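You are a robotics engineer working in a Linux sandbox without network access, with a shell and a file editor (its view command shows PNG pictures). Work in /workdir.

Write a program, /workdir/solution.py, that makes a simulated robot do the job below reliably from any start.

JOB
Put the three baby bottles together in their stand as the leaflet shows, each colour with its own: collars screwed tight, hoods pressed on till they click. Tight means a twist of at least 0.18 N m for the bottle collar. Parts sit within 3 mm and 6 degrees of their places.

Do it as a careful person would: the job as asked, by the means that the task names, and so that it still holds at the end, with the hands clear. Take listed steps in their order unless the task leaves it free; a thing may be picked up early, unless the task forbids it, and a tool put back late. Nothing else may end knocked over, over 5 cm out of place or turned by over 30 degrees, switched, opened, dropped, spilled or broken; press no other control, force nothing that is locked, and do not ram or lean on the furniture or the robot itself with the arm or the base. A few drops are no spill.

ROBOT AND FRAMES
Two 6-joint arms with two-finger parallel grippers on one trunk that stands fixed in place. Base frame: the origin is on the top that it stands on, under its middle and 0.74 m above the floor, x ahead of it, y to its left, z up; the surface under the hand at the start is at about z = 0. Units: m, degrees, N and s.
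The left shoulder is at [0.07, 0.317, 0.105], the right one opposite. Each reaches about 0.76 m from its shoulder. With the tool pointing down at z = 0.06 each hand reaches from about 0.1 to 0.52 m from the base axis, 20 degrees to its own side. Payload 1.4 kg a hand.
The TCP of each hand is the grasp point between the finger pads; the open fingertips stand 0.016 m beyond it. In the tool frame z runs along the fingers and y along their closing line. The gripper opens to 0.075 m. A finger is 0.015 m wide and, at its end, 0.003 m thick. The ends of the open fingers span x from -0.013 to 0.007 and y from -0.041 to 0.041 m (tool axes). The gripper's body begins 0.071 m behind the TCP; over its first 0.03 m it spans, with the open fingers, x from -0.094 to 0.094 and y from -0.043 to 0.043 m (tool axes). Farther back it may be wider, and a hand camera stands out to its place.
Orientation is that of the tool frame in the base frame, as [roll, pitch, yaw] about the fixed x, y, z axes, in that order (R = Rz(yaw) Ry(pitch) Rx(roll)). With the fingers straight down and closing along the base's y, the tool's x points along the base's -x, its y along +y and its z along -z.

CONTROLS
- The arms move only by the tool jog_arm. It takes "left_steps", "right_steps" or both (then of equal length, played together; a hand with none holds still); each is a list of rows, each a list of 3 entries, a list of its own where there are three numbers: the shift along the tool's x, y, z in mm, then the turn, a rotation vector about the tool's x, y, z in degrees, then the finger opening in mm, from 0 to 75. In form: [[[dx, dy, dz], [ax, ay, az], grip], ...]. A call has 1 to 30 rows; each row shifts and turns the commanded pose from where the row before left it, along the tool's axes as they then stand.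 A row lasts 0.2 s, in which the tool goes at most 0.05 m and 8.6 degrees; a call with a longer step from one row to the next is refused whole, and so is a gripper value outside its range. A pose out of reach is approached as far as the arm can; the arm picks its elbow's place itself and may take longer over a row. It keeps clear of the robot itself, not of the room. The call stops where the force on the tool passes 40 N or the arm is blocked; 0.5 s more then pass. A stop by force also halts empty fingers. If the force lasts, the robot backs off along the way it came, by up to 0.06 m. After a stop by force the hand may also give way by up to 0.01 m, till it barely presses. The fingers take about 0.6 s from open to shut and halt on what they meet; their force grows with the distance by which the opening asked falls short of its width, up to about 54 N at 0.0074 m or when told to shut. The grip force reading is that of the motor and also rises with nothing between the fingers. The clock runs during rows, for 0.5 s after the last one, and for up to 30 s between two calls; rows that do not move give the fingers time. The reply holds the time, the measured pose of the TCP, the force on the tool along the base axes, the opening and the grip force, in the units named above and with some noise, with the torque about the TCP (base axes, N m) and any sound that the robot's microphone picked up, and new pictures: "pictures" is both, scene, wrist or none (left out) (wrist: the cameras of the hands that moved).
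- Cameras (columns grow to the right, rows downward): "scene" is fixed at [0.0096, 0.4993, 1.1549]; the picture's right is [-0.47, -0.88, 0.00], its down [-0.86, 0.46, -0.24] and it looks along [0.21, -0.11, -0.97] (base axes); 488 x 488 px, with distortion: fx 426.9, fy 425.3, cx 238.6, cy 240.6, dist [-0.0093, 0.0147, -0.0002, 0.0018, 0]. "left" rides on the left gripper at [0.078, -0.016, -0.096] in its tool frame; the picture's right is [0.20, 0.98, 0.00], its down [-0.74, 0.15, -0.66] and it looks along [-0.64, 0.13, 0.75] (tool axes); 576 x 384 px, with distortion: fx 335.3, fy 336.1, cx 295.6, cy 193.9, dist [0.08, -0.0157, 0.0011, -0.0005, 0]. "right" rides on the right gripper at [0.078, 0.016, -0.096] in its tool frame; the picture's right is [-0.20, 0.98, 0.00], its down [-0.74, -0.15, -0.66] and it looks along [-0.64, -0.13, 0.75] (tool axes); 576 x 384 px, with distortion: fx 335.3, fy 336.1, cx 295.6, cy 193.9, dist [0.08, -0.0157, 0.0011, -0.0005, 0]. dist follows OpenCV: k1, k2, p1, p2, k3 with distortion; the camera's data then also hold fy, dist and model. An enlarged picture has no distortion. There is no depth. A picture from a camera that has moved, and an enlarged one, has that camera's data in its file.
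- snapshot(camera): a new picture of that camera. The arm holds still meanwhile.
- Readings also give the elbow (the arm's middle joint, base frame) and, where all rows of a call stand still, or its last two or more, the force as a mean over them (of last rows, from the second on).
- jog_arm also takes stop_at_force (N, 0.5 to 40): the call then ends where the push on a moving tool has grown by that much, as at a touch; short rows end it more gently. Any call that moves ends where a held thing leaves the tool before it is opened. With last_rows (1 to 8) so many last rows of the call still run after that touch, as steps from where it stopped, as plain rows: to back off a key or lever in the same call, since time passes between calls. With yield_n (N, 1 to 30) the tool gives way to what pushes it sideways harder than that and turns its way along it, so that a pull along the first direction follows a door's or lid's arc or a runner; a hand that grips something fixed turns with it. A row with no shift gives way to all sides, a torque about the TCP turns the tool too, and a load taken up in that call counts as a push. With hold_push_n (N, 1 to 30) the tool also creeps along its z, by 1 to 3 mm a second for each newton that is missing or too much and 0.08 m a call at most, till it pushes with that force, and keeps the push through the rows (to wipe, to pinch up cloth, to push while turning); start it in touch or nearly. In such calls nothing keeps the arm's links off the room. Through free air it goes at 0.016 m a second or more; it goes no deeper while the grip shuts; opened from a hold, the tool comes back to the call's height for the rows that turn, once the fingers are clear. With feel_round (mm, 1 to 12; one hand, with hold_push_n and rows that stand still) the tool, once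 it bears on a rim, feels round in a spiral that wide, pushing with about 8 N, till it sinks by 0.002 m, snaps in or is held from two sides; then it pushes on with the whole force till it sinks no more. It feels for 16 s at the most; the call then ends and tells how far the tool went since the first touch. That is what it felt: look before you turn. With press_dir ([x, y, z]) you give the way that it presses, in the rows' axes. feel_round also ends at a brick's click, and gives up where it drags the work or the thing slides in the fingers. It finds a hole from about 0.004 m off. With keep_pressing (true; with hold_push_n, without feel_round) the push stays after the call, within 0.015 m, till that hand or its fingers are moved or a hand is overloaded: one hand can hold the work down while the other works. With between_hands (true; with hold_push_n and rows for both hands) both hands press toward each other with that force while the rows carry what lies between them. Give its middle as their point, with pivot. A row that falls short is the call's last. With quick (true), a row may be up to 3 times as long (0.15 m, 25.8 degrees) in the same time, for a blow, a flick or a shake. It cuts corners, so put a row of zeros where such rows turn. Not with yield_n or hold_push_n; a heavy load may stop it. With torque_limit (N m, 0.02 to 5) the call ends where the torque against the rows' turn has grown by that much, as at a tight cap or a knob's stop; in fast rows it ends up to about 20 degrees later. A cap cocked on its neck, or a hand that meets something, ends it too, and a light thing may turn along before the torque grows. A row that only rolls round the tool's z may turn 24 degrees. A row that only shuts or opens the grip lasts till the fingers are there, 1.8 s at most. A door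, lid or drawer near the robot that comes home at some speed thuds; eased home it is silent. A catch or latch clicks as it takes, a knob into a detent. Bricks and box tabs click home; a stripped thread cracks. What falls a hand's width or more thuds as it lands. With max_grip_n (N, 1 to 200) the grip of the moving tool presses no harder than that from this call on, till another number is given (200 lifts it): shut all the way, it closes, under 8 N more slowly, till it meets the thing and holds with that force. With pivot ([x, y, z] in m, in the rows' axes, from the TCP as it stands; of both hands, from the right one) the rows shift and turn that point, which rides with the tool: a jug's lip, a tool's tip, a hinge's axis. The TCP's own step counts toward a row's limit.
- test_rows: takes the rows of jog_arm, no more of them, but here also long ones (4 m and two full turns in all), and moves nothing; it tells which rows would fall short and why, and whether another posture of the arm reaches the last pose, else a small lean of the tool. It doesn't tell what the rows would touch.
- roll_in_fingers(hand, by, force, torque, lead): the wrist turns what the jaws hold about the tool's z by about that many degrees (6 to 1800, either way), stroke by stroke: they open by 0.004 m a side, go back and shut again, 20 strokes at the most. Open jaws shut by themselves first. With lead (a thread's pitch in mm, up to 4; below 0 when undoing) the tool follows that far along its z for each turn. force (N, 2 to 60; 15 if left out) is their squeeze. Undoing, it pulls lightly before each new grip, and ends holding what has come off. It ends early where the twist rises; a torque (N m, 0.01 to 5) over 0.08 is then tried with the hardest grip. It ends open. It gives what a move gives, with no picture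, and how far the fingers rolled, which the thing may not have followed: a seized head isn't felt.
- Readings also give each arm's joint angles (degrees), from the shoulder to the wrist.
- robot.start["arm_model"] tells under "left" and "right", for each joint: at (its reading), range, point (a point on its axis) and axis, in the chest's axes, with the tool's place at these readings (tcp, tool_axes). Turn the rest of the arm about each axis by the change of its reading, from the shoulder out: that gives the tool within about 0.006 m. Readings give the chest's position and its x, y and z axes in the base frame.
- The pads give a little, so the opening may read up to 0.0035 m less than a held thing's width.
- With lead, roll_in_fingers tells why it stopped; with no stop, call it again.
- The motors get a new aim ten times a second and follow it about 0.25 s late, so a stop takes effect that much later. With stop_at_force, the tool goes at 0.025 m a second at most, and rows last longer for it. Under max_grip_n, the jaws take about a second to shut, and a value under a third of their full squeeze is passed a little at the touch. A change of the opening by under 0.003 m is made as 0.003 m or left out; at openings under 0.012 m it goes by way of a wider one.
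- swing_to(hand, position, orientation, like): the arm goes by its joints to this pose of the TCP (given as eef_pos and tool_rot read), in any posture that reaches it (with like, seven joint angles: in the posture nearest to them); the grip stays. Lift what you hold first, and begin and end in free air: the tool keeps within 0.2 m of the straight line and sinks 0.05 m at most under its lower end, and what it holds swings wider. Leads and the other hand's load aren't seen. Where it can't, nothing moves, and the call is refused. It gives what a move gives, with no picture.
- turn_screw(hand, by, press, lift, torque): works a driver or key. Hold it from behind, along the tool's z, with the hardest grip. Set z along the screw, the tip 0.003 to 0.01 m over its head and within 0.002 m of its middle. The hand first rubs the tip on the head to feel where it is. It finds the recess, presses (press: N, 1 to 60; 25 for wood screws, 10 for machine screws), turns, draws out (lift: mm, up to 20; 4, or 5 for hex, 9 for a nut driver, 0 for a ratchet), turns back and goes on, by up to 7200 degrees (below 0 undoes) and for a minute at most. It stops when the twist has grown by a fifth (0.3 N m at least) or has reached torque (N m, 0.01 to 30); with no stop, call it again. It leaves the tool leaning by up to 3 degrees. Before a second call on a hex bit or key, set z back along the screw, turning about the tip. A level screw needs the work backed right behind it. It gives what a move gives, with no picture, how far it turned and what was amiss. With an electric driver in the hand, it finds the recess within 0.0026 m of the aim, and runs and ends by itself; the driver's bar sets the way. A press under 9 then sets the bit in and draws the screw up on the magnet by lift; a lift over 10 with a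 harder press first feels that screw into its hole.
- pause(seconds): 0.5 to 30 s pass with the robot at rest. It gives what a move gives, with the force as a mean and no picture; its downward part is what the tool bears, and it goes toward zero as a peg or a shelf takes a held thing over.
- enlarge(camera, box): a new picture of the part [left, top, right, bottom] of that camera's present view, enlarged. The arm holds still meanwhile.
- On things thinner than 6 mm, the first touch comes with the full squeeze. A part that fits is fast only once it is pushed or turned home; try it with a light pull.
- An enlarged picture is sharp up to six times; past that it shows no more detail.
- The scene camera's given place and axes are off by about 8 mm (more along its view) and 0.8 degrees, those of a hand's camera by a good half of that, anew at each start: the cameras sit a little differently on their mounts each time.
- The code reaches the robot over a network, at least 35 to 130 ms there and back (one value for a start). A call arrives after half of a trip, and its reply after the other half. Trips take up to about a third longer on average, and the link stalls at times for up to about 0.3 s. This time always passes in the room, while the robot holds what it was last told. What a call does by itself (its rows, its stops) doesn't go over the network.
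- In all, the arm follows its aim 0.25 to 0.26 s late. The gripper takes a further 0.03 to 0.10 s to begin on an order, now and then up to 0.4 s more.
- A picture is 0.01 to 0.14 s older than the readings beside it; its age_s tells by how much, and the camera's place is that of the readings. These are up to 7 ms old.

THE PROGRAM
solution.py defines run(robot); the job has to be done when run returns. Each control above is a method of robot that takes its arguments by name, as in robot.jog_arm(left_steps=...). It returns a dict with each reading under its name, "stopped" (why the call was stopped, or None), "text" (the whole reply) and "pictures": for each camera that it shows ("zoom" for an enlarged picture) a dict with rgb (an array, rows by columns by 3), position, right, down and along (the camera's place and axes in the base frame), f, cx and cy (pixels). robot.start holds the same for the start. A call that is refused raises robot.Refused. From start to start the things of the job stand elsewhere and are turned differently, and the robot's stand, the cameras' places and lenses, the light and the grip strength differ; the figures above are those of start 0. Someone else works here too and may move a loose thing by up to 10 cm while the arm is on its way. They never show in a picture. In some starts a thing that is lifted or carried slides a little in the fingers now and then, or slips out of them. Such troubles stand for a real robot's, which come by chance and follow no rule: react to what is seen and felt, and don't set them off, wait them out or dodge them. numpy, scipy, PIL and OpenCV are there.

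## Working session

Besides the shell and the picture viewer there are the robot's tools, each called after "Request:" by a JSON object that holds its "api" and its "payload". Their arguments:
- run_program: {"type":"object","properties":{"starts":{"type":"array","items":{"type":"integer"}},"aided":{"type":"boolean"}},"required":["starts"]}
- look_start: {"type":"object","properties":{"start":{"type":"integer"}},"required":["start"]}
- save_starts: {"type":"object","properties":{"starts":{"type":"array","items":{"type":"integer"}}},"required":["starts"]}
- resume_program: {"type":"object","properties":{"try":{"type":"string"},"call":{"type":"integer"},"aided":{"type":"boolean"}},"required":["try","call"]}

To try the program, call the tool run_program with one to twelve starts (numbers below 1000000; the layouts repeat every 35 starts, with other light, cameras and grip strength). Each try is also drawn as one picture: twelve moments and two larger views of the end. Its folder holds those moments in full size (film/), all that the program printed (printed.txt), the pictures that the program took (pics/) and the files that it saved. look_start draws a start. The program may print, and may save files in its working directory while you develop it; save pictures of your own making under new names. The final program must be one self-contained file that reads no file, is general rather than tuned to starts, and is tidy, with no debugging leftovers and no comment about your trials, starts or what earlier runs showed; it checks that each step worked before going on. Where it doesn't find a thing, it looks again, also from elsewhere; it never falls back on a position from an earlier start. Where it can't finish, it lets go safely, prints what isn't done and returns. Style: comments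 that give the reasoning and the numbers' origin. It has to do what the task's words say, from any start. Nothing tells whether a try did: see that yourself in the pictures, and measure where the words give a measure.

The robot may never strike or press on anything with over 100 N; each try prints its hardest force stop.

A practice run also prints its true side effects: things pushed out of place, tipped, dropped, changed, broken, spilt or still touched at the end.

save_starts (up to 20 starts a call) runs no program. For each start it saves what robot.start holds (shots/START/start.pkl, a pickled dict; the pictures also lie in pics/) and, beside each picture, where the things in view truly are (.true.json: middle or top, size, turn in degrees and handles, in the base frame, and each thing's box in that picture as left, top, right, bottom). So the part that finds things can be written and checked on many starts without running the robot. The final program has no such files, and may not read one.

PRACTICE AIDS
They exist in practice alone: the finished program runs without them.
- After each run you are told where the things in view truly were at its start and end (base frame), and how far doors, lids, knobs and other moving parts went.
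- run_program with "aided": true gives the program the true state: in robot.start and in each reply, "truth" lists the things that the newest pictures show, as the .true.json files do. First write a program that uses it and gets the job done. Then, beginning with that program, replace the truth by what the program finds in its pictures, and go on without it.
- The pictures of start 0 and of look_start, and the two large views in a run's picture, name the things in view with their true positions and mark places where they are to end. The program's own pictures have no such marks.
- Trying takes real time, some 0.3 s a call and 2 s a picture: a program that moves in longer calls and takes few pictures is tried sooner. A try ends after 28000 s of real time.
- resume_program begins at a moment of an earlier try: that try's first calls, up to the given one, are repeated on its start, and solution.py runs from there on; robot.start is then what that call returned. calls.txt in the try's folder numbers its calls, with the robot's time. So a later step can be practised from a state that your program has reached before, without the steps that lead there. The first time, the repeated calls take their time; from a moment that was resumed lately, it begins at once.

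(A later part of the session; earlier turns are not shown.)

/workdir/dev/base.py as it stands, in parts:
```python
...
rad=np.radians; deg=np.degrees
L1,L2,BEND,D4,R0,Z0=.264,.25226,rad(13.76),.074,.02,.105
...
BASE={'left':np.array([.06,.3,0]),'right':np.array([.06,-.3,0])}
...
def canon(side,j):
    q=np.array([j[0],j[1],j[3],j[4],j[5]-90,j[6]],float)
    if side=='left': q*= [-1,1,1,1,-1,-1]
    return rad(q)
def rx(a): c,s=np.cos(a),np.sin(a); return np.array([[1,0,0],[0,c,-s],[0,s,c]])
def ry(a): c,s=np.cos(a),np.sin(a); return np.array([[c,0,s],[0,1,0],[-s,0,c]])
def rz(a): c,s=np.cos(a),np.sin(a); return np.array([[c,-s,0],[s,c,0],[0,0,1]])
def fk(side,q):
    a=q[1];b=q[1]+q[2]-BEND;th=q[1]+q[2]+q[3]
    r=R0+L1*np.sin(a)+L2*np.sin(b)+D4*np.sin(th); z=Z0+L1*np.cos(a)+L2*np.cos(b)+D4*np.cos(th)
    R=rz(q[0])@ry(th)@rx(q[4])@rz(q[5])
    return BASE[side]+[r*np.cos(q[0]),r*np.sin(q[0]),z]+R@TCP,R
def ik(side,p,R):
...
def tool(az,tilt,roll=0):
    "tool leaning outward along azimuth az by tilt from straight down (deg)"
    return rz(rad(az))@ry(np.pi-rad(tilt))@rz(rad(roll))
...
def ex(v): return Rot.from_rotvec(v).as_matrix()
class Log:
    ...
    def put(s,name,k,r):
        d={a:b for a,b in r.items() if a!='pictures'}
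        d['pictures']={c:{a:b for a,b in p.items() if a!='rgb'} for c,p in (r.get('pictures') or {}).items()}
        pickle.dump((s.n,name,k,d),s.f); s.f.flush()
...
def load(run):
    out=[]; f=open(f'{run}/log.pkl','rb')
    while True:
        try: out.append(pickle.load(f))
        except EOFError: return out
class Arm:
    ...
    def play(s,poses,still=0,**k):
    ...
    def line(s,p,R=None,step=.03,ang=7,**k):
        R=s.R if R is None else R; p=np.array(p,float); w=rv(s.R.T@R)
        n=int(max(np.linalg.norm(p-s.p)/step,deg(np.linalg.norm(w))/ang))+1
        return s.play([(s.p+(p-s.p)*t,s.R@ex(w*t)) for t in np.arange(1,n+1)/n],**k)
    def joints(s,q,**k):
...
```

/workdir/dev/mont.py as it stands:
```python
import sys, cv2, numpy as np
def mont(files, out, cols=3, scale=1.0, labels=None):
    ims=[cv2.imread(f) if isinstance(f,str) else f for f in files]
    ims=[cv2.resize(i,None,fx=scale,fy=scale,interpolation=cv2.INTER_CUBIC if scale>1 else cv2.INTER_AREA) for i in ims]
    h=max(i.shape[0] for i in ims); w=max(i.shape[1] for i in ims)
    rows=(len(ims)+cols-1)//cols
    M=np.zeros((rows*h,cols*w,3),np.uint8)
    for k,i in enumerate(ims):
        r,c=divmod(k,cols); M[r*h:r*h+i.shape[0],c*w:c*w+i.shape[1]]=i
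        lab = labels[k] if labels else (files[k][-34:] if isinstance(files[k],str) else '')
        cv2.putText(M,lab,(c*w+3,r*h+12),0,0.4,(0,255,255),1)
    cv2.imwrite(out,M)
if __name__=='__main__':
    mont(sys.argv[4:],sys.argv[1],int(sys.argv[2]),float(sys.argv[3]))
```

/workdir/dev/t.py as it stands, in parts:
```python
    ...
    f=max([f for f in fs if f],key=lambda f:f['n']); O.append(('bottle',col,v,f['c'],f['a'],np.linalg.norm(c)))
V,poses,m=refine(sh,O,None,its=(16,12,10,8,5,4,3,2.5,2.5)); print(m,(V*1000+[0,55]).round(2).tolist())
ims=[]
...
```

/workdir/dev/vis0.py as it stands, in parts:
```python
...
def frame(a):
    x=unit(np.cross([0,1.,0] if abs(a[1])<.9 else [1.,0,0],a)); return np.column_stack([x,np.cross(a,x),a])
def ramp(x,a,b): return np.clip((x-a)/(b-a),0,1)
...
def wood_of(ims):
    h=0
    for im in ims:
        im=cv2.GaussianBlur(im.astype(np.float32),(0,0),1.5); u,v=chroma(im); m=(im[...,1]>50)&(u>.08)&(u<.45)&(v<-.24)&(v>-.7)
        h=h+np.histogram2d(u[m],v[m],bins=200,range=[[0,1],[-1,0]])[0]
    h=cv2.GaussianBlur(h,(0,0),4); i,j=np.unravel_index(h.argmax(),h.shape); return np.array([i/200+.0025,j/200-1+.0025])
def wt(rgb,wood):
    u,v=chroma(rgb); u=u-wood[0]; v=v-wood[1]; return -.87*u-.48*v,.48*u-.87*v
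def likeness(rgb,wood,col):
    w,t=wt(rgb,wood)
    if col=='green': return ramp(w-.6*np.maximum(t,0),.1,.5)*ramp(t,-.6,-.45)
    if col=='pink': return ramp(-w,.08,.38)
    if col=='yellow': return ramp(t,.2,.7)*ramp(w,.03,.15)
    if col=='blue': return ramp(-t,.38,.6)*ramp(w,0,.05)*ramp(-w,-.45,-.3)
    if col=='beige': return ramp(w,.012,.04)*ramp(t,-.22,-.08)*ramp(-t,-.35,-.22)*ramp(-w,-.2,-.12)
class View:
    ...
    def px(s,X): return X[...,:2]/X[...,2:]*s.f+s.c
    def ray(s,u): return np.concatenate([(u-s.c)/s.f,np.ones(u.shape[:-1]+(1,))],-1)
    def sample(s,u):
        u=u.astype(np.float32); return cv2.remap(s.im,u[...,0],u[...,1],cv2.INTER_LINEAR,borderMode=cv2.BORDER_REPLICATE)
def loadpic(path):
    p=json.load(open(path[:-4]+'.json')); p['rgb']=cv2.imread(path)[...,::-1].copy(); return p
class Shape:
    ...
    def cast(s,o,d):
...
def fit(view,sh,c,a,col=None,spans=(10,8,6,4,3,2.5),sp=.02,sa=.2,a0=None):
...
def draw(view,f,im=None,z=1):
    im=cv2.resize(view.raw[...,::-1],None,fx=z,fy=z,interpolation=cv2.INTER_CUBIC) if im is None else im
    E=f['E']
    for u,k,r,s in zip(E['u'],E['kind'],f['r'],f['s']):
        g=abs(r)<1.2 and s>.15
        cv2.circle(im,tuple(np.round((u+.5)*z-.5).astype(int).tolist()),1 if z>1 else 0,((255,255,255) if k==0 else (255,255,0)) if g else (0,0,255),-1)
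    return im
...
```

View /workdir/v/a.png

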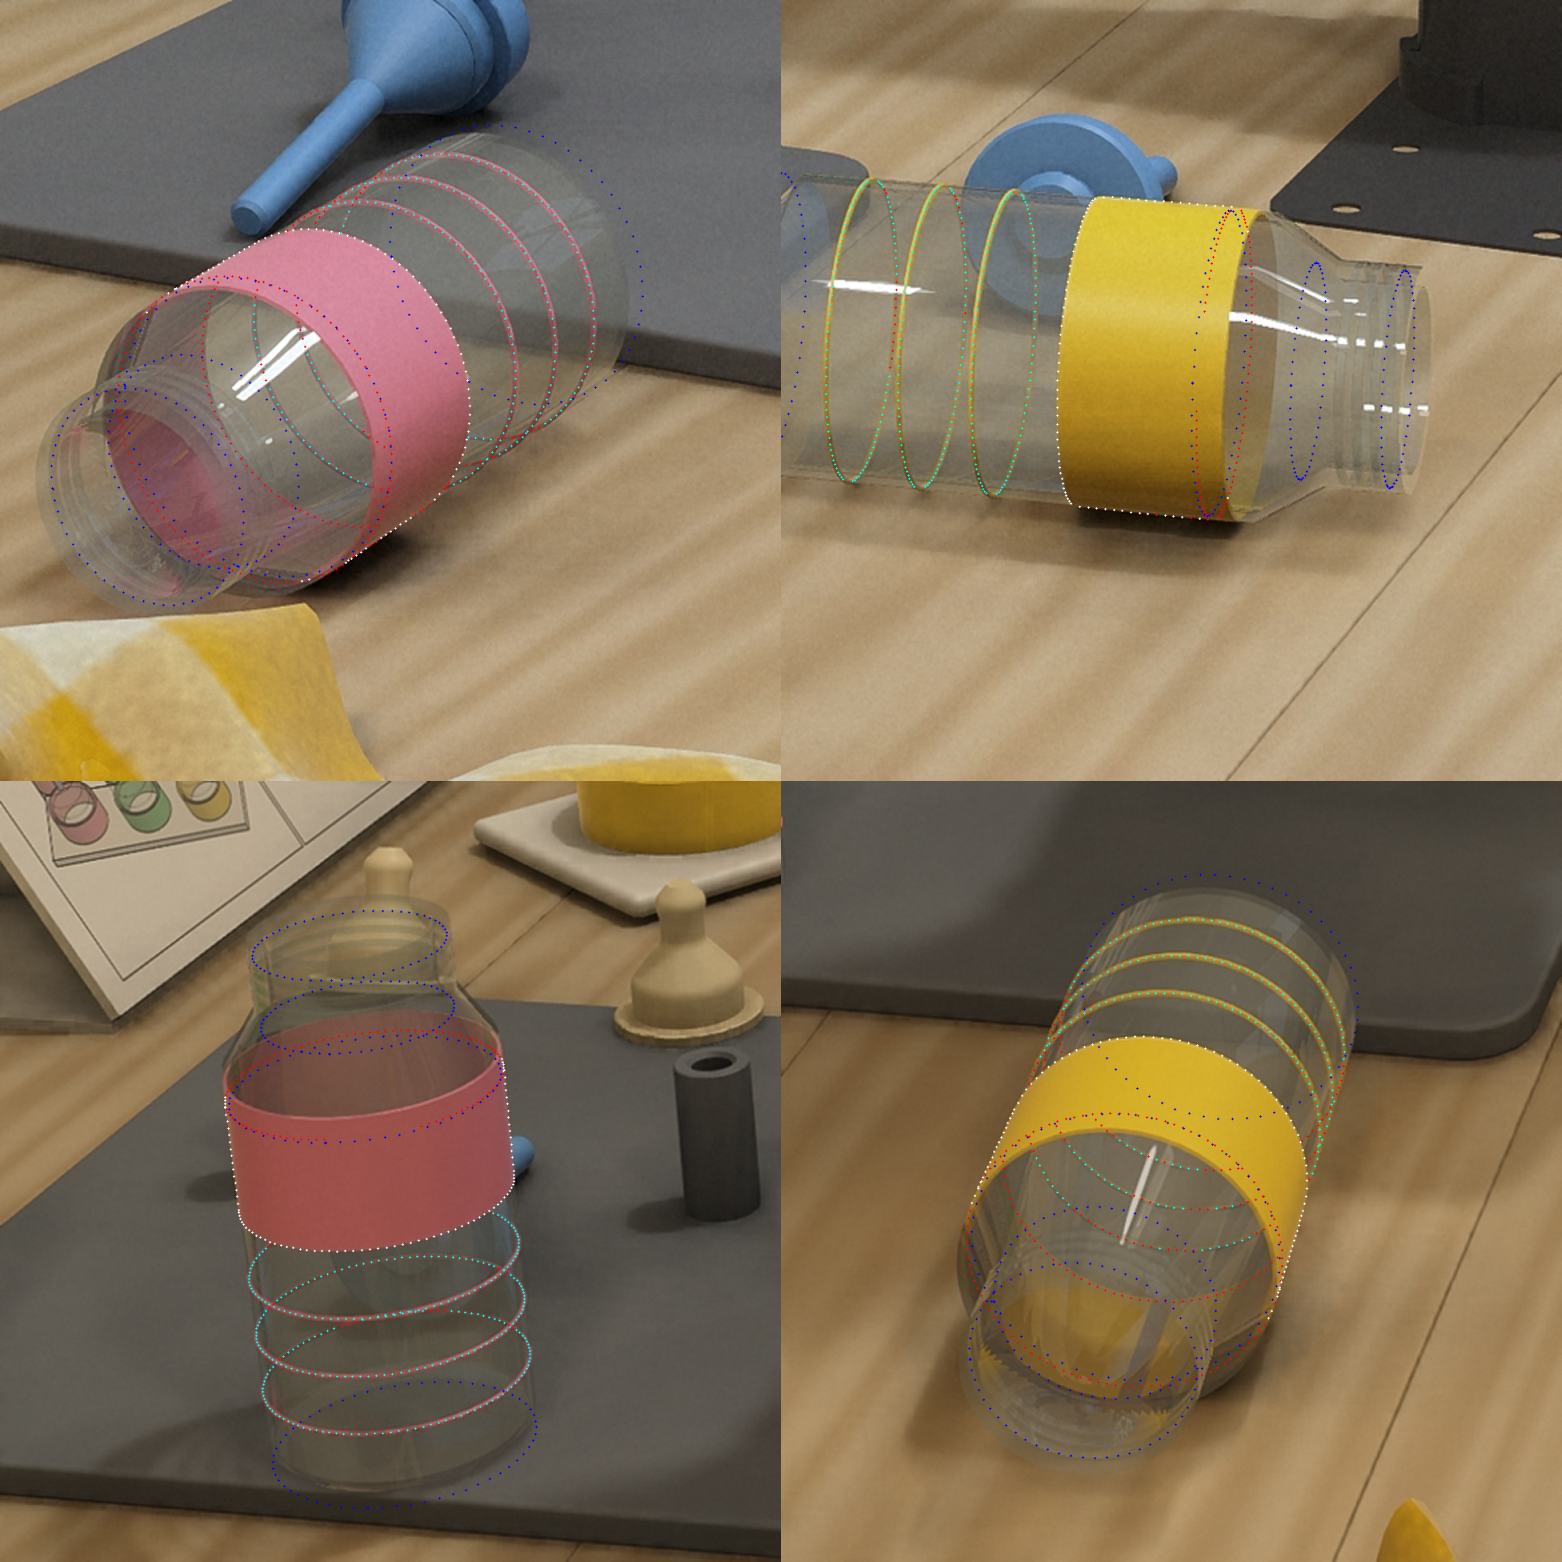

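```bash
cd /workdir/dev; sed -i 's/sh=Shape(\[(26,58),(26,80)\],None,55,.*/sh=Shape([(26,54.8),(26,82.3)],None,55,[(25.7,15.5),(25.7,27.9),(25.7,40.3)])/; s/its=(16,12,10,8,5,4,3,2.5,2.5)/its=(5,4,3,2.5,2.5)/' t.py; python3 t.py; cat > t2.py <<'E'
from vis0 import *
from mont import mont
ims=[]
for s,c in((0,'left'),(6,'left'),(7,'left'),(15,'left'),(16,'left'),(18,'left')):
    p=loadpic(f'/workdir/shots/{s}/pics/000_{c}.png'); wood=wood_of([p['rgb']]); v=View(p,wood)
    w,t=wt(cv2.GaussianBlur(v.im,(0,0),1.5),wood)
    ims+=[v.raw[...,::-1].copy(),cv2.applyColorMap((ramp(w,-.08,.12)*255).astype(np.uint8),cv2.COLORMAP_TURBO),cv2.applyColorMap((ramp(t,-.4,.4)*255).astype(np.uint8),cv2.COLORMAP_TURBO)]
mont(ims,'/workdir/v/a.png',6,.55)
E
python3 t2.py
```

```text
0.16064710479068164 [[26.12, 54.72], [25.96, 82.66], [25.75, 15.4], [25.76, 27.8], [25.77, 40.18]]
0.6033696785029483 1.0008309607381318
0.7515160042562243 1.0003000054338353
0.6450860218046194 0.9996043096861157
0.7303271389944264 0.9972353581090081
0.522240876123418 1.0014575450622472
```

View /workdir/v/a.png

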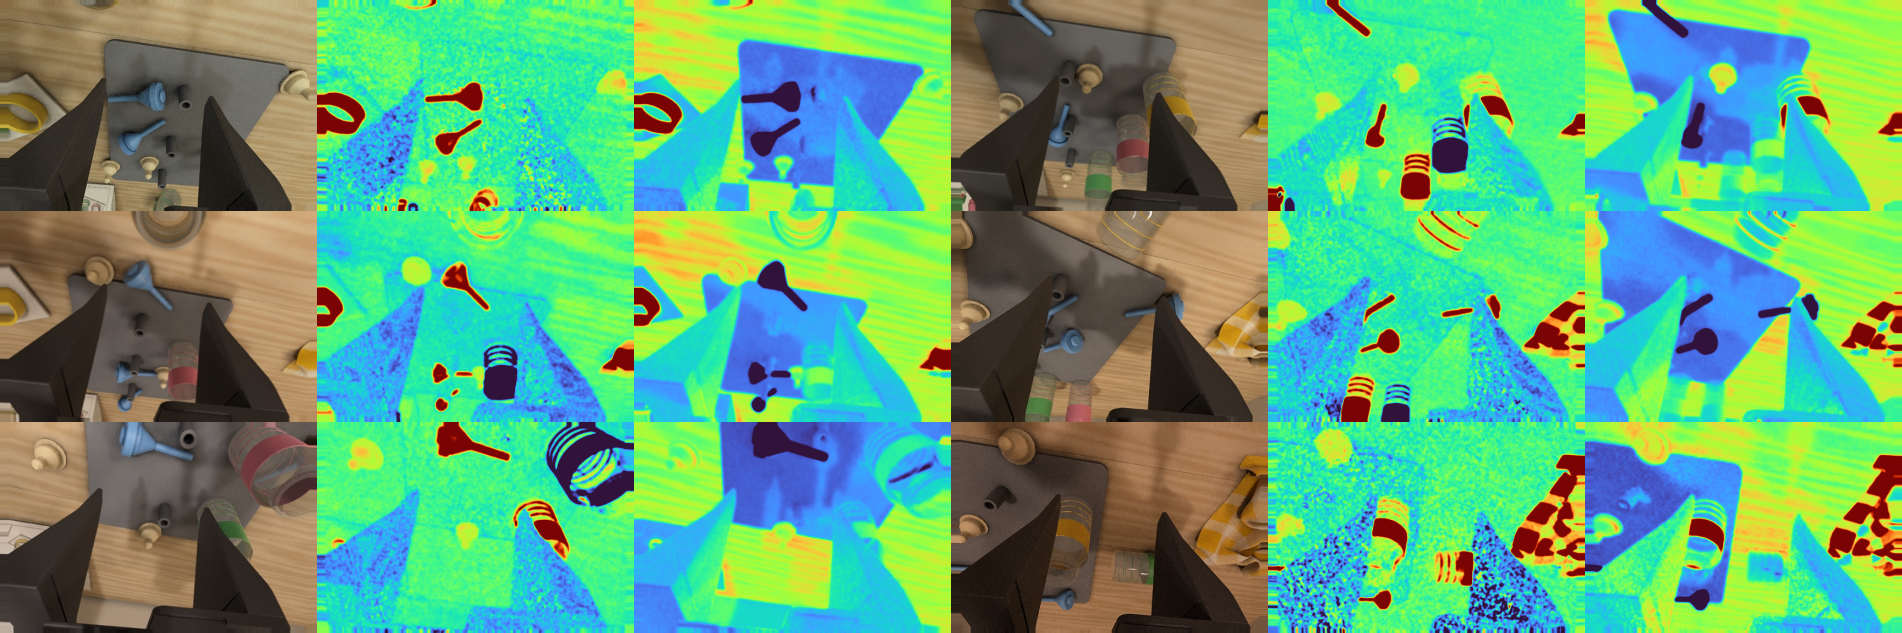

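```bash
cd /workdir/dev; cat >> vis0.py <<'E'
SH=dict(
 bottle=Shape([(26,54.7),(26,82.6)],None,55,[(25.75,15.4),(25.75,27.8),(25.75,40.2)]),
 vent=Shape([(0,0),(3,0),(4,1),(4,47.3),(15,66.8),(15,71),(18.4,71),(18.4,79.3),(8.6,79.3),(8.6,83),(0,83)],'blue',41.5),
 teat=Shape([(0,0),(18.5,0),(18.5,2.5),(13.8,2.5),(13.8,10.2),(12.9,13),(6.4,20.6),(5.2,24),(6.2,31.5),(5.6,33.8),(3,36.6),(0,37)],'beige',18.5),
 collar=Shape([(20,0),(25.4,0),(26.1,1.2),(26.1,18.8),(25.5,19.4),(22.3,19.4),(22.5,25.7),(21.6,26.7),(14.5,26.7),(14.5,24.7),(20,24.7),(20,0)],None,13.5),
 hood=Shape([(0,0),(25.8,0),(25.8,40.7),(19.8,46.6),(0,46.6)],None,23.5),
 ring=Shape([(26.5,8),(31,8),(31,31),(27.7,31),(26.5,29.4),(26.5,8)],None,20))
Z=np.array([0,0,1.])
def render(view,sh,c,a,n=36):
    F=frame(a); R=np.hypot(*sh.P.T).max()*1.15*view.f/c[2]*np.linalg.norm(c)/c[2]; u0=view.px(c)
    g=np.linspace(-R,R,n); U=np.stack(np.meshgrid(g,g),-1)+u0
    t,_=sh.cast(-F.T@c,view.ray(U.reshape(-1,2))@F); return U,np.isfinite(t).reshape(n,n)
def agree(view,sh,f,col):
    U,m=render(view,sh,f['c'],f['a']); H,W=view.im.shape[:2]; ins=(U>0).all(2)&(U<[W-1,H-1]).all(2)
    P=likeness(view.sample(U),view.wood,col); k=np.ones((3,3),np.uint8); ring=(cv2.dilate(m.astype(np.uint8),k,iterations=3)>0)&~(cv2.dilate(m.astype(np.uint8),k)>0)
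    return (P*(m&ins)).sum()/max(m.sum(),1),(P*(ring&ins)).sum()/max((ring&ins).sum(),1)
def detect(view):
    out=[]; sm=cv2.GaussianBlur(view.im,(0,0),1.2)
    for col in('green','pink','yellow','blue','beige'):
        m=(likeness(sm if col!='beige' else cv2.GaussianBlur(sm,(0,0),1.5),view.wood,col)>.55)&(sm.max(2)>(30 if col!='beige' else 70))
        m=cv2.morphologyEx(m.astype(np.uint8),cv2.MORPH_OPEN,np.ones((3,3) if col!='beige' else (7,7)))
        n,lab,st,cen=cv2.connectedComponentsWithStats(m)
        for i in range(1,n):
            if st[i,4]<120: continue
            r=view.ray(st[i,:2]+st[i,2:4]/2-.5); rw=view.R@r
            if rw[2]>-.3: continue
            H=[]
            lie=[rz(x)@ry(1.45)@Z for x in rad(np.arange(0,360,30))]
            if col=='blue': H=[('vent',.018,a,.008) for a in lie]+[('vent',.05,Z,.015)]
            elif col=='beige': H=[('teat',.024,Z,-.004)]
            else: H=[('hood',.03,Z,0),('collar',.02,Z,0),('ring',.02,Z,0),('bottle',.062,Z,.0136)]+[('bottle',.026,a,.0136) for a in lie[::2]]
            best=None
            for k,z,a,off in H:
                t=(z+off*a[2]-view.p[2])/rw[2]; ac=view.R.T@a; c=r*t-off*ac
                U,mm=render(view,SH[k],c,ac,24); area=mm.sum()*(U[0,1,0]-U[0,0,0])**2
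                if not .4<st[i,4]/area<1.9: continue
                if k=='vent': c=c+np.r_[(cen[i]-U[mm].mean(0))*c[2]/view.f,0]
                f=fit(view,SH[k],c,ac,col,spans=(10,8,6,4,3,2.5),sp=.03,sa=.25)
                if not f: continue
                f['in'],f['out']=agree(view,SH[k],f,col); f['q']=f['score']*f['in']*(1-f['out']); f['k']=k; f['col']=col
                if best is None or f['q']>best['q']: best=f
            if best and best['q']>.25: out.append(best)
    return out
E
cat > t.py <<'E'
from vis0 import *
from mont import mont
import glob
run='/workdir/runs/005_start1'; L=load(run); D=[]; ims=[]
wood={s:wood_of([loadpic(f)['rgb'] for f in glob.glob(run+f'/pics/*_{s}.png')]) for s in('left','right')}
last={}
for n,name,k,d in L:
    last.update(d)
    if name=='snapshot':
        s=k['camera']; v=View(loadpic(f'{run}/pics/{n:03d}_{s}.png'),wood[s]); t0=time.time(); fs=detect(v)
        im=None
        for f in fs:
            im=draw(v,f,im); cv2.putText(im,f"{f['k']} {f['q']:.2f}",tuple(v.px(f['c']).astype(int).tolist()),0,.45,(0,255,255))
        ims.append(im if im is not None else v.raw[...,::-1].copy())
        D.append((n,s,dict(last),v.p,v.R,[{a:f[a] for a in('k','col','c','a','H','F','q','n')} for f in fs]))
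print(time.time()-t0)
pickle.dump(D,open('/tmp/det.pkl','wb'))
mont(ims[:6]+ims[22:28],'/workdir/v/a.png',3,1)
E
time python3 t.py
```

```text
Traceback (most recent call last):
  File "/workdir/dev/t.py", line 10, in <module>
    s=k['camera']; v=View(loadpic(f'{run}/pics/{n:03d}_{s}.png'),wood[s]); t0=time.time(); fs=detect(v)
                          ~~~~~~~^^^^^^^^^^^^^^^^^^^^^^^^^^^^^^^
  File "/workdir/dev/vis0.py", line 37, in loadpic
    p=json.load(open(path[:-4]+'.json')); p['rgb']=cv2.imread(path)[...,::-1].copy(); return p
                ~~~~^^^^^^^^^^^^^^^^^^^
FileNotFoundError: [Errno 2] No such file or directory: '/workdir/runs/005_start1/pics/006_left.json'

real	0m1.102s
user	0m1.160s
sys	0m0.077s
```

View /workdir/v/a.png

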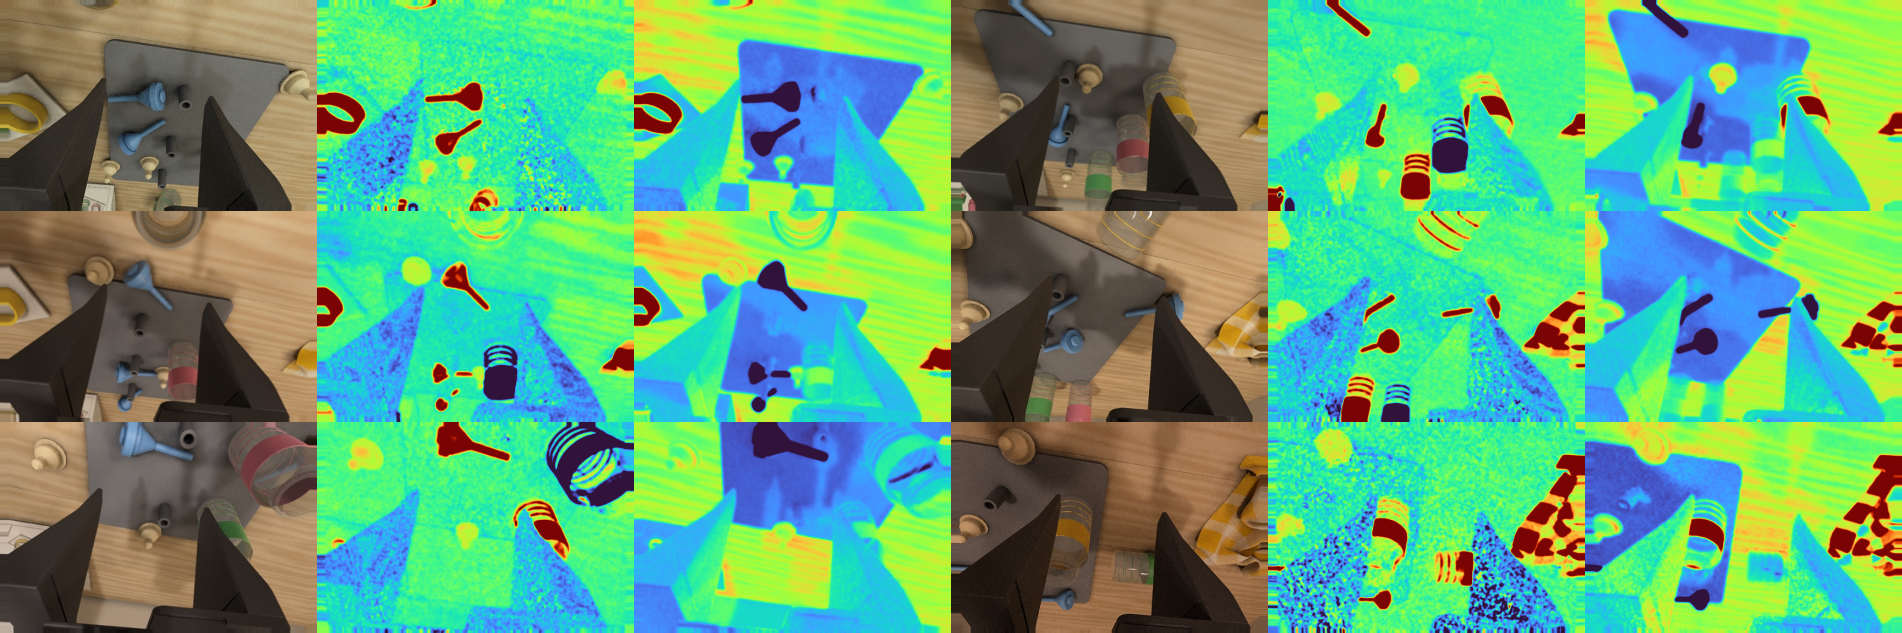

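```bash
cd /workdir/dev; sed -i "s|^last={}|last={}; FS={s:iter(sorted(glob.glob(run+f'/pics/*_{s}.png'))[1:]) for s in('left','right')}|; s|loadpic(f'{run}/pics/{n:03d}_{s}.png')|loadpic(next(FS[s]))|" t.py; time python3 t.py
```

```text
0.6672725677490234
real	0m36.347s
user	0m35.791s
sys	0m0.721s
```

View /workdir/v/a.png

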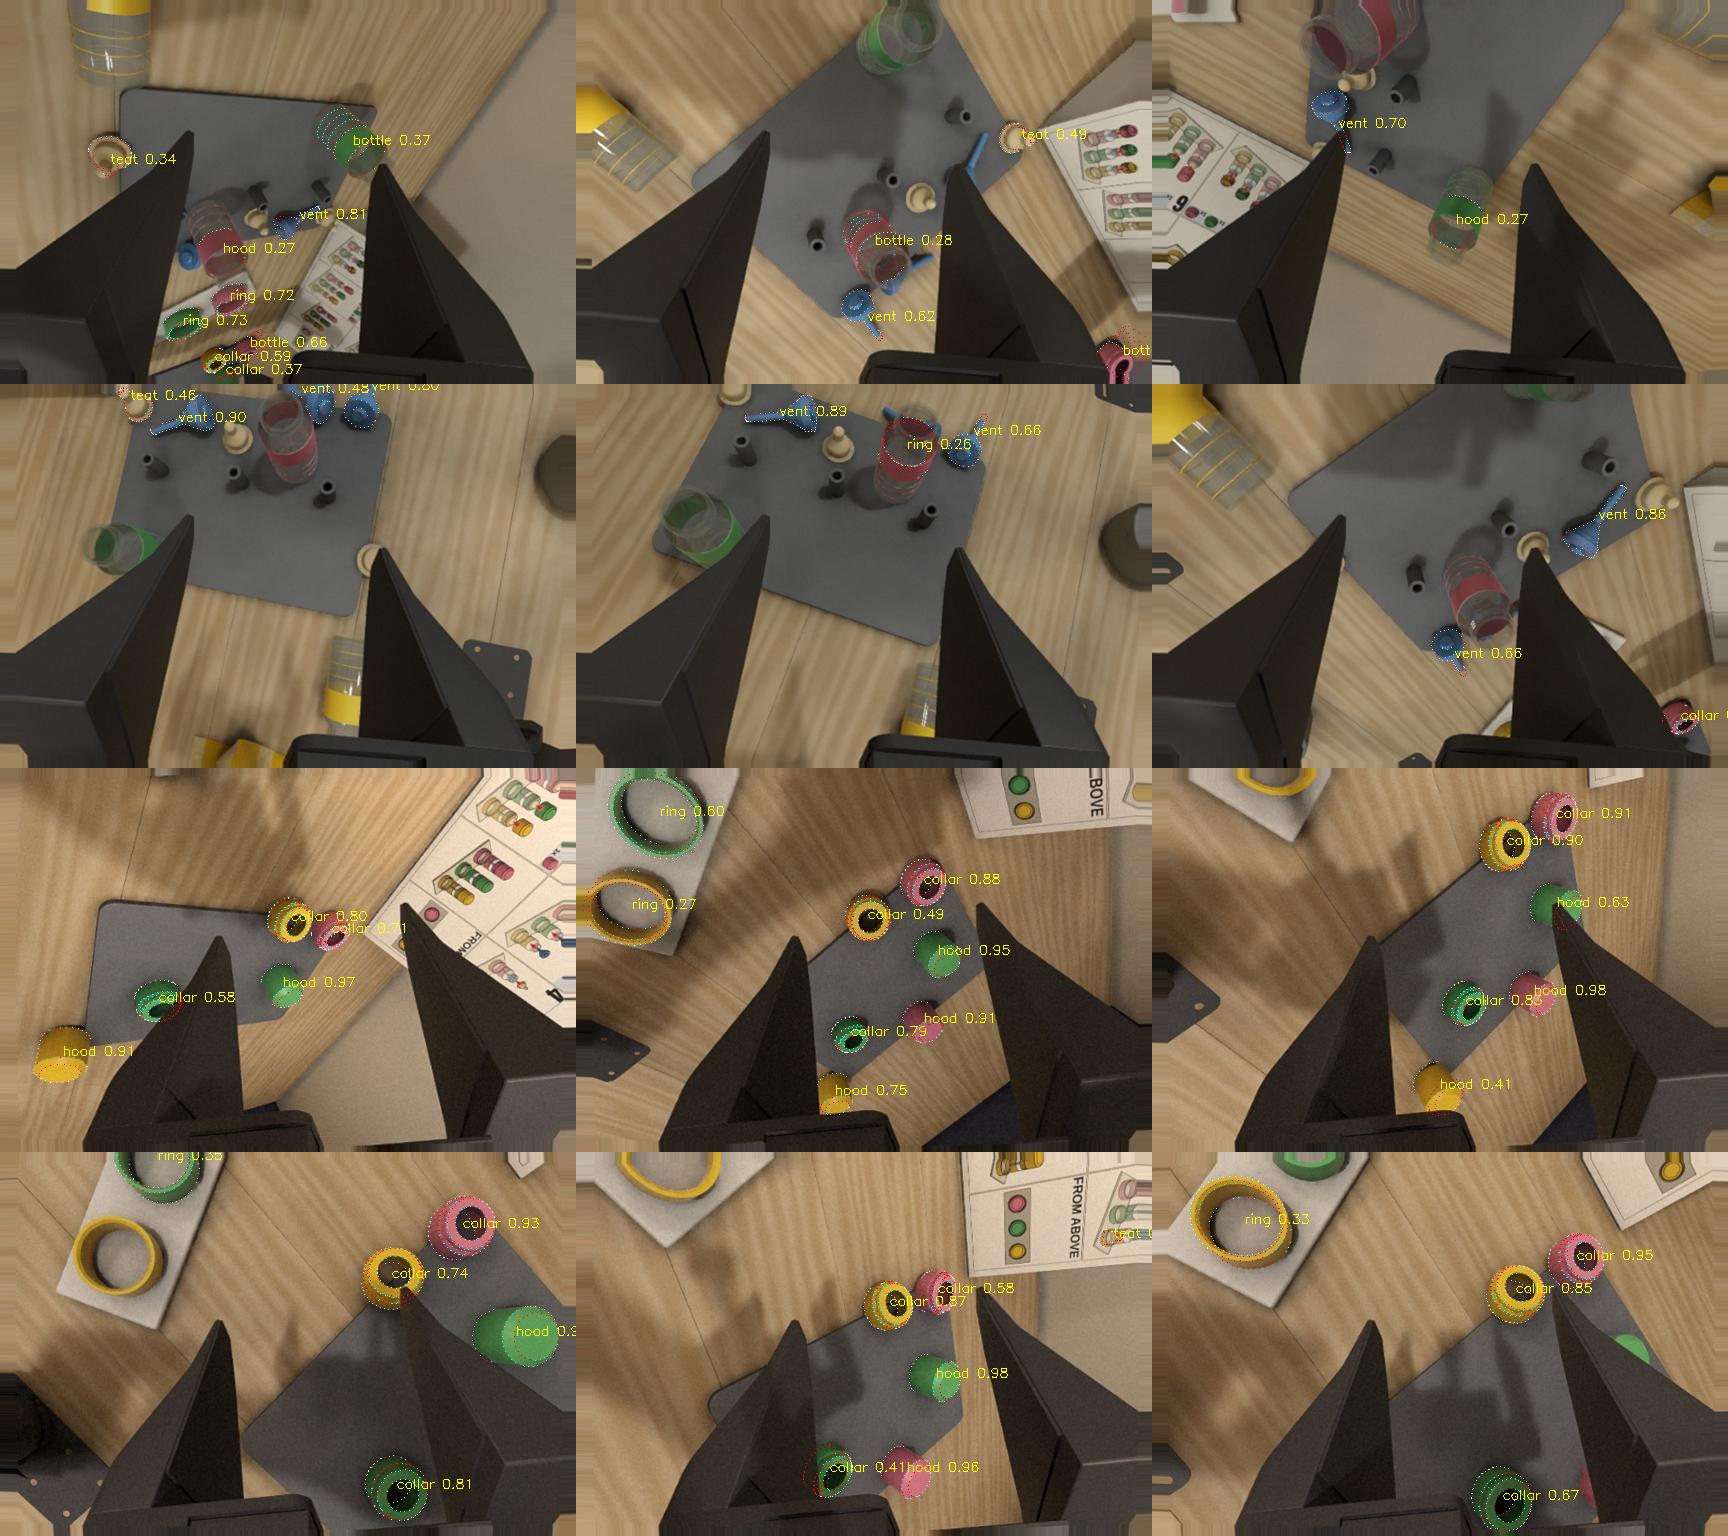

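```bash
cd /workdir/dev; cat > err.py <<'E'
from vis0 import *
from scipy.optimize import least_squares
np.set_printoptions(precision=2,suppress=True,linewidth=200)
D=pickle.load(open('/tmp/det.pkl','rb'))
T={}
for d in D:
    for t in d[2]['truth']:
        k=t['name'].split()[-1]
        if k=='stand':
            for j in(-1,0,1): T[('ring',j)]=np.array(t['centre'])+.09*j*rz(rad(t['yaw']))[:,0]+[0,0,.004]
        elif k in SH: T[(k,tuple(t['centre']))]=np.array(t['centre'])+([0,0,-.0005] if k in('hood','collar','teat') else 0)
def chain(side,q):
    B=BASE[side]; R1=rz(q[0]); y=R1[:,1]; S=B+R1@[R0,0,Z0]; E=S+R1@ry(q[1])@[0,0,L1]; J4=E+R1@ry(q[1]+q[2]-BEND)@[0,0,L2]; R4=R1@ry(q[1]+q[2]+q[3]); W=J4+R4@[0,0,D4]; R=R4@rx(q[4])@rz(q[5])
    return np.array([B,S,E,J4,W,W]),np.array([Z,y,y,y,R4[:,0],R[:,2]]),R
def grav(side,q):
    P,A,R=chain(side,q); M=[(1,1.47,(P[1]+P[2])/2),(2,.98,(P[2]+P[3])/2),(3,.47,(P[3]+P[4])/2),(4,.4,P[4]),(5,.7,P[4]+R@[.005,0,.07])]
    return np.array([sum(A[j]@np.cross(c-P[j],[0,0,-9.81*m]) for i,m,c in M if i>=j) for j in range(6)])
for side in('right','left'):
    V=[]
    for n,s,last,p,R,fs in D:
        if s!=side: continue
        O=[]
        for f in fs:
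            if f['q']<(.6 if f['k'] not in('teat','bottle') else .3): continue
            X=p+R@f['c']; k=min([k for k in T if k[0]==f['k']],key=lambda k:np.linalg.norm(T[k]-X))
            if np.linalg.norm(T[k]-X)<.04: O.append((f['c'],T[k],f['k']))
        q=canon(s,last[s+'_joint angles']); pt,Rt=fk(s,q); V.append((q,pt,Rt,Rt.T@(p-pt),Rt.T@R,O,p,R,np.array(last[s+'_ft_force'])))
    cp=np.mean([v[3] for v in V],0); cR=Rot.from_matrix([v[4] for v in V]).mean().as_matrix(); print(side,'cam given',cp*1000,np.std([v[3] for v in V],0)*1000)
    def ores(p,R,O):
        r=[]
        for c,X,k in O:
            e=R.T@(X-p); r+=list((e[:2]/e[2]-c[:2]/c[2])*c[2]/.0005)+[(e[2]-c[2])/c[2]/.01]
        return np.array(r)
    def model(x,q):
        p,R=fk(side,q+x[:6]+x[12:18]*grav(side,q)); return p,R,p+R@(cp+x[6:9]),R@ex(x[9:12])@cR
    for useg in(0,1):
        sg=np.r_[[.05]*6,[.004]*3,[.008]*3,[.02*useg+1e-6]*6]
        sol=least_squares(lambda x:np.concatenate([ores(*model(x,v[0])[2:],v[5]) for v in V]+[x/sg]),np.zeros(18),loss='soft_l1',f_scale=2,x_scale=sg); x=sol.x
        print('off',deg(x[:6]),'mount',x[6:9]*1000,deg(x[9:12]),'comp',deg(x[12:]),'rms',np.sqrt(np.mean(sol.fun**2)),np.median(abs(sol.fun)))
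    for v in V:
        if len(v[5])<3: continue
        _,_,p,R=model(x,v[0])
        s=least_squares(lambda y:np.r_[ores(p+y[:3],ex(y[3:])@R,v[5]),y/.02],np.zeros(6),loss='soft_l1'); y=s.x; Rtrue=ex(y[3:])@R; Rtool=Rtrue@(ex(x[9:12])@cR).T; ptool=p+y[:3]-Rtool@(cp+x[6:9])
        q=ik(side,ptool,Rtool)
        print(len(v[5]),deg(v[0]).round(),'g',grav(side,v[0])[1:],'dq',None if q is None else deg(q-v[0]),'tcp',(ptool-v[1])*1000,round(np.sqrt(np.mean(s.fun**2)),2))
E
python3 err.py
```

```text
right cam given [ 78.85  15.61 -96.87] [0.72 0.57 0.4 ]
off [ 0.4  -1.05  1.54 -1.75  1.01 -1.74] mount [ 5.46 -6.91 -6.05] [-0.39 -0.41  0.12] comp [ 0.  0.  0. -0.  0. -0.] rms 1.9723480477273028 0.8864517352017984
off [ 0.54 -1.27 -1.37 -0.5   1.12 -1.6 ] mount [ 3.29 -6.57 -3.27] [-0.48  0.03  0.11] comp [-0.    0.11  0.32  0.28  1.84 -2.62] rms 1.6298226173261061 0.8743652902947185
4 [-21. -33. 108.  82. -14.  33.] g [ 0.37  5.01  0.55  0.12 -0.01] dq [ 1.51 -2.19  1.49 -1.16  1.98 -0.89] tcp [-3.95 -0.56 -3.1 ] 0.39
5 [ -2.  -4.  82.  81.   5. 107.] g [ 4.55  5.13  0.53 -0.01 -0.01] dq [ 0.49 -1.39  1.02 -0.78  1.1  -1.74] tcp [-3.88  0.01  2.03] 0.61
5 [-60. -41. 122.  78. -32.  46.] g [-0.37  5.17  0.45  0.26 -0.02] dq [-1.58 -1.51  0.67  0.34  0.33 -3.8 ] tcp [-6.53 -0.18 -3.23] 0.45
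4 [-55.  -3. 108.  81. -40.  64.] g [ 4.5   4.94 -0.16  0.33 -0.01] dq [-0.51 -0.64  0.81 -0.55  0.94 -3.26] tcp [-5.53 -0.11 -3.91] 0.42
3 [-60. -20. 116.  80. -46.  26.] g [ 2.19  5.1   0.06  0.35 -0.02] dq [ 0.05 -1.43  1.38 -1.01  1.22 -2.24] tcp [-4.43  1.35 -6.53] 0.19
3 [-61.  -2. 111.  82. -46.  44.] g [ 4.47  4.84 -0.24  0.36 -0.01] dq [-0.61 -0.55  0.96 -0.45  0.9  -3.91] tcp [-6.32  0.77 -5.4 ] 0.42
5 [-63. -25. 115.  82. -37.  57.] g [ 1.46  5.11  0.17  0.31 -0.02] dq [-1.83 -0.07  0.31  0.69  0.23 -5.01] tcp [-7.12 -1.52 -3.44] 0.41
4 [-14. -10.  96.  80.  -5.  49.] g [ 3.71  5.18  0.33  0.07 -0.01] dq [ 0.75 -1.58  1.19 -1.03  1.45 -1.27] tcp [-3.14 -0.88 -0.3 ] 0.36
4 [ 31.  -7. 111.  79.  55. -99.] g [ 4.04  5.05 -0.05 -0.41 -0.01] dq [ 1.07 -1.13  0.35  0.05  0.73 -0.71] tcp [-1.86  3.32  4.74] 0.45
4 [ 2. -5. 92. 82.  8. 37.] g [ 4.4   5.13  0.24 -0.05  0.  ] dq [ 1.58 -1.67  1.41 -1.05  1.73 -0.98] tcp [-2.87  1.05  0.67] 0.52
3 [-47. -52. 139.  49. -36. 101.] g [-0.85  5.82  0.93  0.22 -0.02] dq [-1.55 -1.88  0.4   0.89 -0.5  -3.36] tcp [-6.12  1.27 -0.06] 0.41
6 [  4. -28.  97.  84.  14. 109.] g [ 0.91  4.87  0.65 -0.07 -0.02] dq [ 1.61 -1.18  0.55 -0.32  1.65 -0.78] tcp [-3.39  1.32  1.5 ] 0.48
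5 [-10. -30. 104.  73.  -6.  96.] g [ 0.95  5.2   0.8   0.07 -0.02] dq [ 0.82 -0.99  0.13 -0.16  1.55 -1.38] tcp [-3.34 -0.35  1.49] 0.42
4 [-56. -49. 130.  66. -32.  90.] g [-1.03  5.43  0.74  0.24 -0.02] dq [-1.96 -1.19  0.33  0.53 -0.34 -3.81] tcp [-5.29 -0.28 -1.12] 0.31
4 [-49. -35. 129.  58. -40.  70.] g [ 0.79  5.62  0.59  0.3  -0.02] dq [-1.14 -1.34  0.73  0.37  0.35 -3.17] tcp [-6.02 -0.62 -2.96] 0.38
4 [-32.   0.  94.  82. -21.  94.] g [ 5.15  5.13  0.11  0.21 -0.  ] dq [-0.05 -0.97  0.94 -0.88  0.98 -2.19] tcp [-3.53 -0.83 -1.43] 0.4
5 [-47. -49. 114.  83. -33.  51.] g [-1.77  4.67  0.71  0.24 -0.02] dq [-4.27 -1.63  0.34  1.64 -1.34 -6.13] tcp [-7.74 -1.06 -2.89] 0.74
5 [-20. -39. 116.  67. -16.  90.] g [ 0.04  5.39  0.83  0.14 -0.02] dq [ 0.2  -1.25  0.21  0.    1.1  -1.88] tcp [-4.25 -0.69  0.54] 0.48
6 [ 17. -35. 106.  81.  11. 110.] g [ 0.1   4.98  0.69 -0.05 -0.02] dq [ 2.46 -1.39  1.08 -0.67  2.46 -0.23] tcp [-3.01  0.77 -0.6 ] 1.14
3 [ 16. -22. 121.  75.  46. -91.] g [ 1.99  5.23  0.15 -0.37  0.  ] dq [ 1.42 -2.25  1.49 -0.61  0.97 -1.02] tcp [-2.75  2.56  2.3 ] 0.34
5 [  22.    1.  107.   80.   53. -107.] g [ 5.04  4.92 -0.16 -0.4  -0.01] dq [ 0.69 -1.67  0.71 -0.68  0.38 -1.42] tcp [-1.45  2.64  4.76] 0.35
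left cam given [ 77.62 -15.82 -94.98] [0.75 0.76 0.35]
off [ 0.34  0.07 -0.44  1.38 -0.89 -1.08] mount [0.31 1.01 1.96] [-0.6  -0.19 -0.06] comp [ 0.  0. -0. -0.  0. -0.] rms 4.098103149832677 1.396695567139982
off [ 0.37  0.21 -1.78  1.78 -0.9  -0.94] mount [0.37 1.98 2.13] [-0.48 -0.15 -0.08] comp [ 0.    0.01  0.19 -0.26  0.3  -0.9 ] rms 4.063175989540724 1.2862062267380145
5 [-32. -32. 108.  81. -15.  56.] g [ 0.52  5.04  0.55  0.14 -0.02] dq [-2.4  -0.33 -0.77  2.85 -2.52 -3.93] tcp [-9.6   4.01  3.47] 1.16
3 [ 10. -24. 109.  85.  46. -80.] g [ 1.54  5.05  0.23 -0.37  0.01] dq [-0.27 -0.84  0.29  0.43 -1.41 -1.98] tcp [-2.74  0.66 -2.45] 0.62
5 [ 28. -27. 112.  76.  55. -99.] g [ 1.43  5.24  0.39 -0.39  0.01] dq [-1.35 -1.11 -0.4   0.22 -2.01 -3.32] tcp [-1.96 -3.28  0.33] 1.04
5 [  35.   -3.  109.   84.   56. -108.] g [ 4.4   4.91 -0.19 -0.41 -0.01] dq [-4.61  0.64  1.38 -5.17 -1.09 -8.66] tcp [ 11.68 -13.91 -14.73] 5.26
3 [  23.  -15.  104.   76.   51. -102.] g [ 3.13  5.26  0.31 -0.38  0.  ] dq [-2.68 -0.48 -2.57  0.99 -3.3  -4.31] tcp [ 0.34 -6.87  5.84] 0.76
4 [  15.  -48.  120.   72.   40. -104.] g [-1.2   5.12  0.78 -0.27  0.02] dq [-10.26  -2.    -2.27  -0.82  -9.81 -10.53] tcp [-5.51 -8.06  6.28] 1.11
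3 [-63.  12.  91.  74. -38.  90.] g [ 6.87  5.17  0.08  0.32 -0.  ] dq [-0.54  0.52  0.21  1.14 -1.86 -2.26] tcp [-1.6   3.62  0.46] 0.66
4 [ -63.   11.   71.   84.  -14. -104.] g [6.74 5.1  0.37 0.08 0.01] dq [-1.42  2.72 -2.97  3.07 -2.79 -2.62] tcp [ 0.46 -2.06 -4.33] 1.82
3 [-31.  -9.  92.  81.  13. -88.] g [ 3.8   5.16  0.39 -0.14  0.01] dq [ 0.64 -0.05 -0.99  2.08 -0.64 -0.85] tcp [-1.19  6.16  2.45] 0.63
3 [ -0.   6.  85.  84.  35. -64.] g [ 5.96  5.07  0.09 -0.3   0.01] dq [ 1.36 -0.5   0.13  1.62 -0.16 -0.37] tcp [-3.53  6.99  1.72] 1.41
3 [ -38.  -31.  108.   65.    0. -105.] g [ 1.13  5.47  0.89 -0.03  0.02] dq [-0.26  0.02 -1.57  2.74 -1.17 -1.82] tcp [-2.66  5.42  3.13] 0.77
5 [  10.  -50.  127.   59.   42. -114.] g [-1.02  5.48  0.91 -0.25  0.01] dq [ 0.52  0.87 -1.18  1.64 -0.82 -0.74] tcp [1.9  3.57 0.  ] 0.78
```

```bash
cd /workdir; python3 - <<'E'
s=open('dev/base.py').read()
s=s.replace("{a:b for a,b in p.items() if a!='rgb'}","{a:(b if a!='rgb' else cv2.imencode('.png',b)[1]) for a,b in p.items()}")
s+='''
def getpic(d,c=None):
    p=dict(d['pictures'][c] if c else list(d['pictures'].values())[0]); p['rgb']=cv2.imdecode(p['rgb'],1); return p
'''
open('dev/base.py','w').write(s)
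E
cat > solution.py <<'E'
import sys; sys.path.insert(0,'/workdir/dev')
from base import *
def run(robot):
    r=Log(robot)
    a=Arm(r,'right')
    a.line(a.p+[-.02,0,.03],tool(0,25))
    for R,p in((tool(-33,15),[.40,-.50,.14]),(tool(-33,15)@rx(rad(-20))@rz(rad(60)),[.40,-.50,.15])):
        q0=ik('right',np.array(p),R); print(deg(q0))
        a.joints(q0)
        for j in range(6):
            for d in (2,4,3,2,0,-2,-4,-3,-2,0):
                q=q0.copy(); q[j]+=rad(d); a.joints(q); r.pause(seconds=.6); r.snapshot(camera='right')
    for side in('right','left'):
        a=Arm(r,side) if side=='left' else a
        a.joints(ik(side,BASE[side]+[.36,0,.25],tool(0,50)))
        for g in(75,60,45,30,15,0):
            a.grip=g; a.play([],still=4); r.snapshot(camera=side)
E
```

```text
(no output)
```

Request:
{"api": "run_program", "payload": {"starts": [1], "aided": true}}

```text
start 1: the program ran to its end; ended at 281 s after 389 calls; force stops 0; side effects: none; picture: runs/007_start1/film.png
truly, at the start (base frame, m): bottle stand middle [0.311, -0.221, 0.016], turned -153.0 degrees; bottle teat middle [0.202, 0.136, 0.023], turned 79.0 degrees; baby bottle middle [0.455, 0.182, 0.063], turned 14.0 degrees; bottle vent middle [0.325, -0.038, 0.017], turned -119.0 degrees; bottle teat middle [0.392, 0.021, 0.027], turned 151.0 degrees; baby bottle middle [0.206, 0.277, 0.026], turned 4.0 degrees; bottle vent middle [0.465, 0.014, 0.02], turned -56.0 degrees; bottle teat middle [0.53, -0.002, 0.027], turned -52.0 degrees; bottle collar middle [0.48, -0.435, 0.022], turned -71.0 degrees; teat hood middle [0.375, -0.646, 0.032], turned 25.0 degrees; bottle collar middle [0.276, -0.575, 0.022], turned 8.0 degrees; teat hood middle [0.449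, -0.54, 0.032], turned 101.0 degrees; bottle collar middle [0.4, -0.426, 0.021], turned -10.0 degrees; teat hood middle [0.185, -0.662, 0.028], turned 166.0 degrees; drying board middle [0.375, 0.085, 0.022], turned -90.0 degrees; yellow towel middle [0.284, 0.496, 0.015], its own corners [[0.179, 0.369, 0.001], [0.37, 0.378, 0.002], [0.381, 0.619, 0.001], [0.188, 0.613, 0.001]], 33% lying open
truly, at the end (base frame, m): bottle stand middle [0.311, -0.221, 0.016], turned -153.0 degrees; baby bottle middle [0.315, 0.039, 0.063], turned -84.0 degrees; bottle teat middle [0.202, 0.136, 0.023], turned 79.0 degrees; baby bottle middle [0.455, 0.182, 0.063], turned 14.0 degrees; bottle vent middle [0.325, -0.038, 0.017], turned -119.0 degrees; bottle teat middle [0.392, 0.021, 0.027], turned 151.0 degrees; baby bottle middle [0.206, 0.277, 0.026], turned 4.0 degrees; bottle vent middle [0.465, 0.014, 0.02], turned -56.0 degrees; bottle teat middle [0.53, -0.002, 0.027], turned -52.0 degrees; bottle collar middle [0.48, -0.435, 0.022], turned -71.0 degrees; teat hood middle [0.375, -0.646, 0.032], turned 25.0 degrees; bottle collar middle [0.276, -0.575, 0.022], turned 8.0 degrees; teat hood middle [0.449, -0.54, 0.032], turned 101.0 degrees; bottle collar middle [0.4, -0.426, 0.021], turned -10.0 degrees; teat hood middle [0.185, -0.662, 0.028], turned 166.0 degrees; leaflet middle [0.665, -0.23, 0.133], turned -90.0 degrees
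[-30.46206614  23.47387807  72.00044801  69.53972486   0.65666521
   2.45156323]
[-44.25038024  22.317684    77.45616543  69.50767823 -22.51327309
  48.22930406]
```

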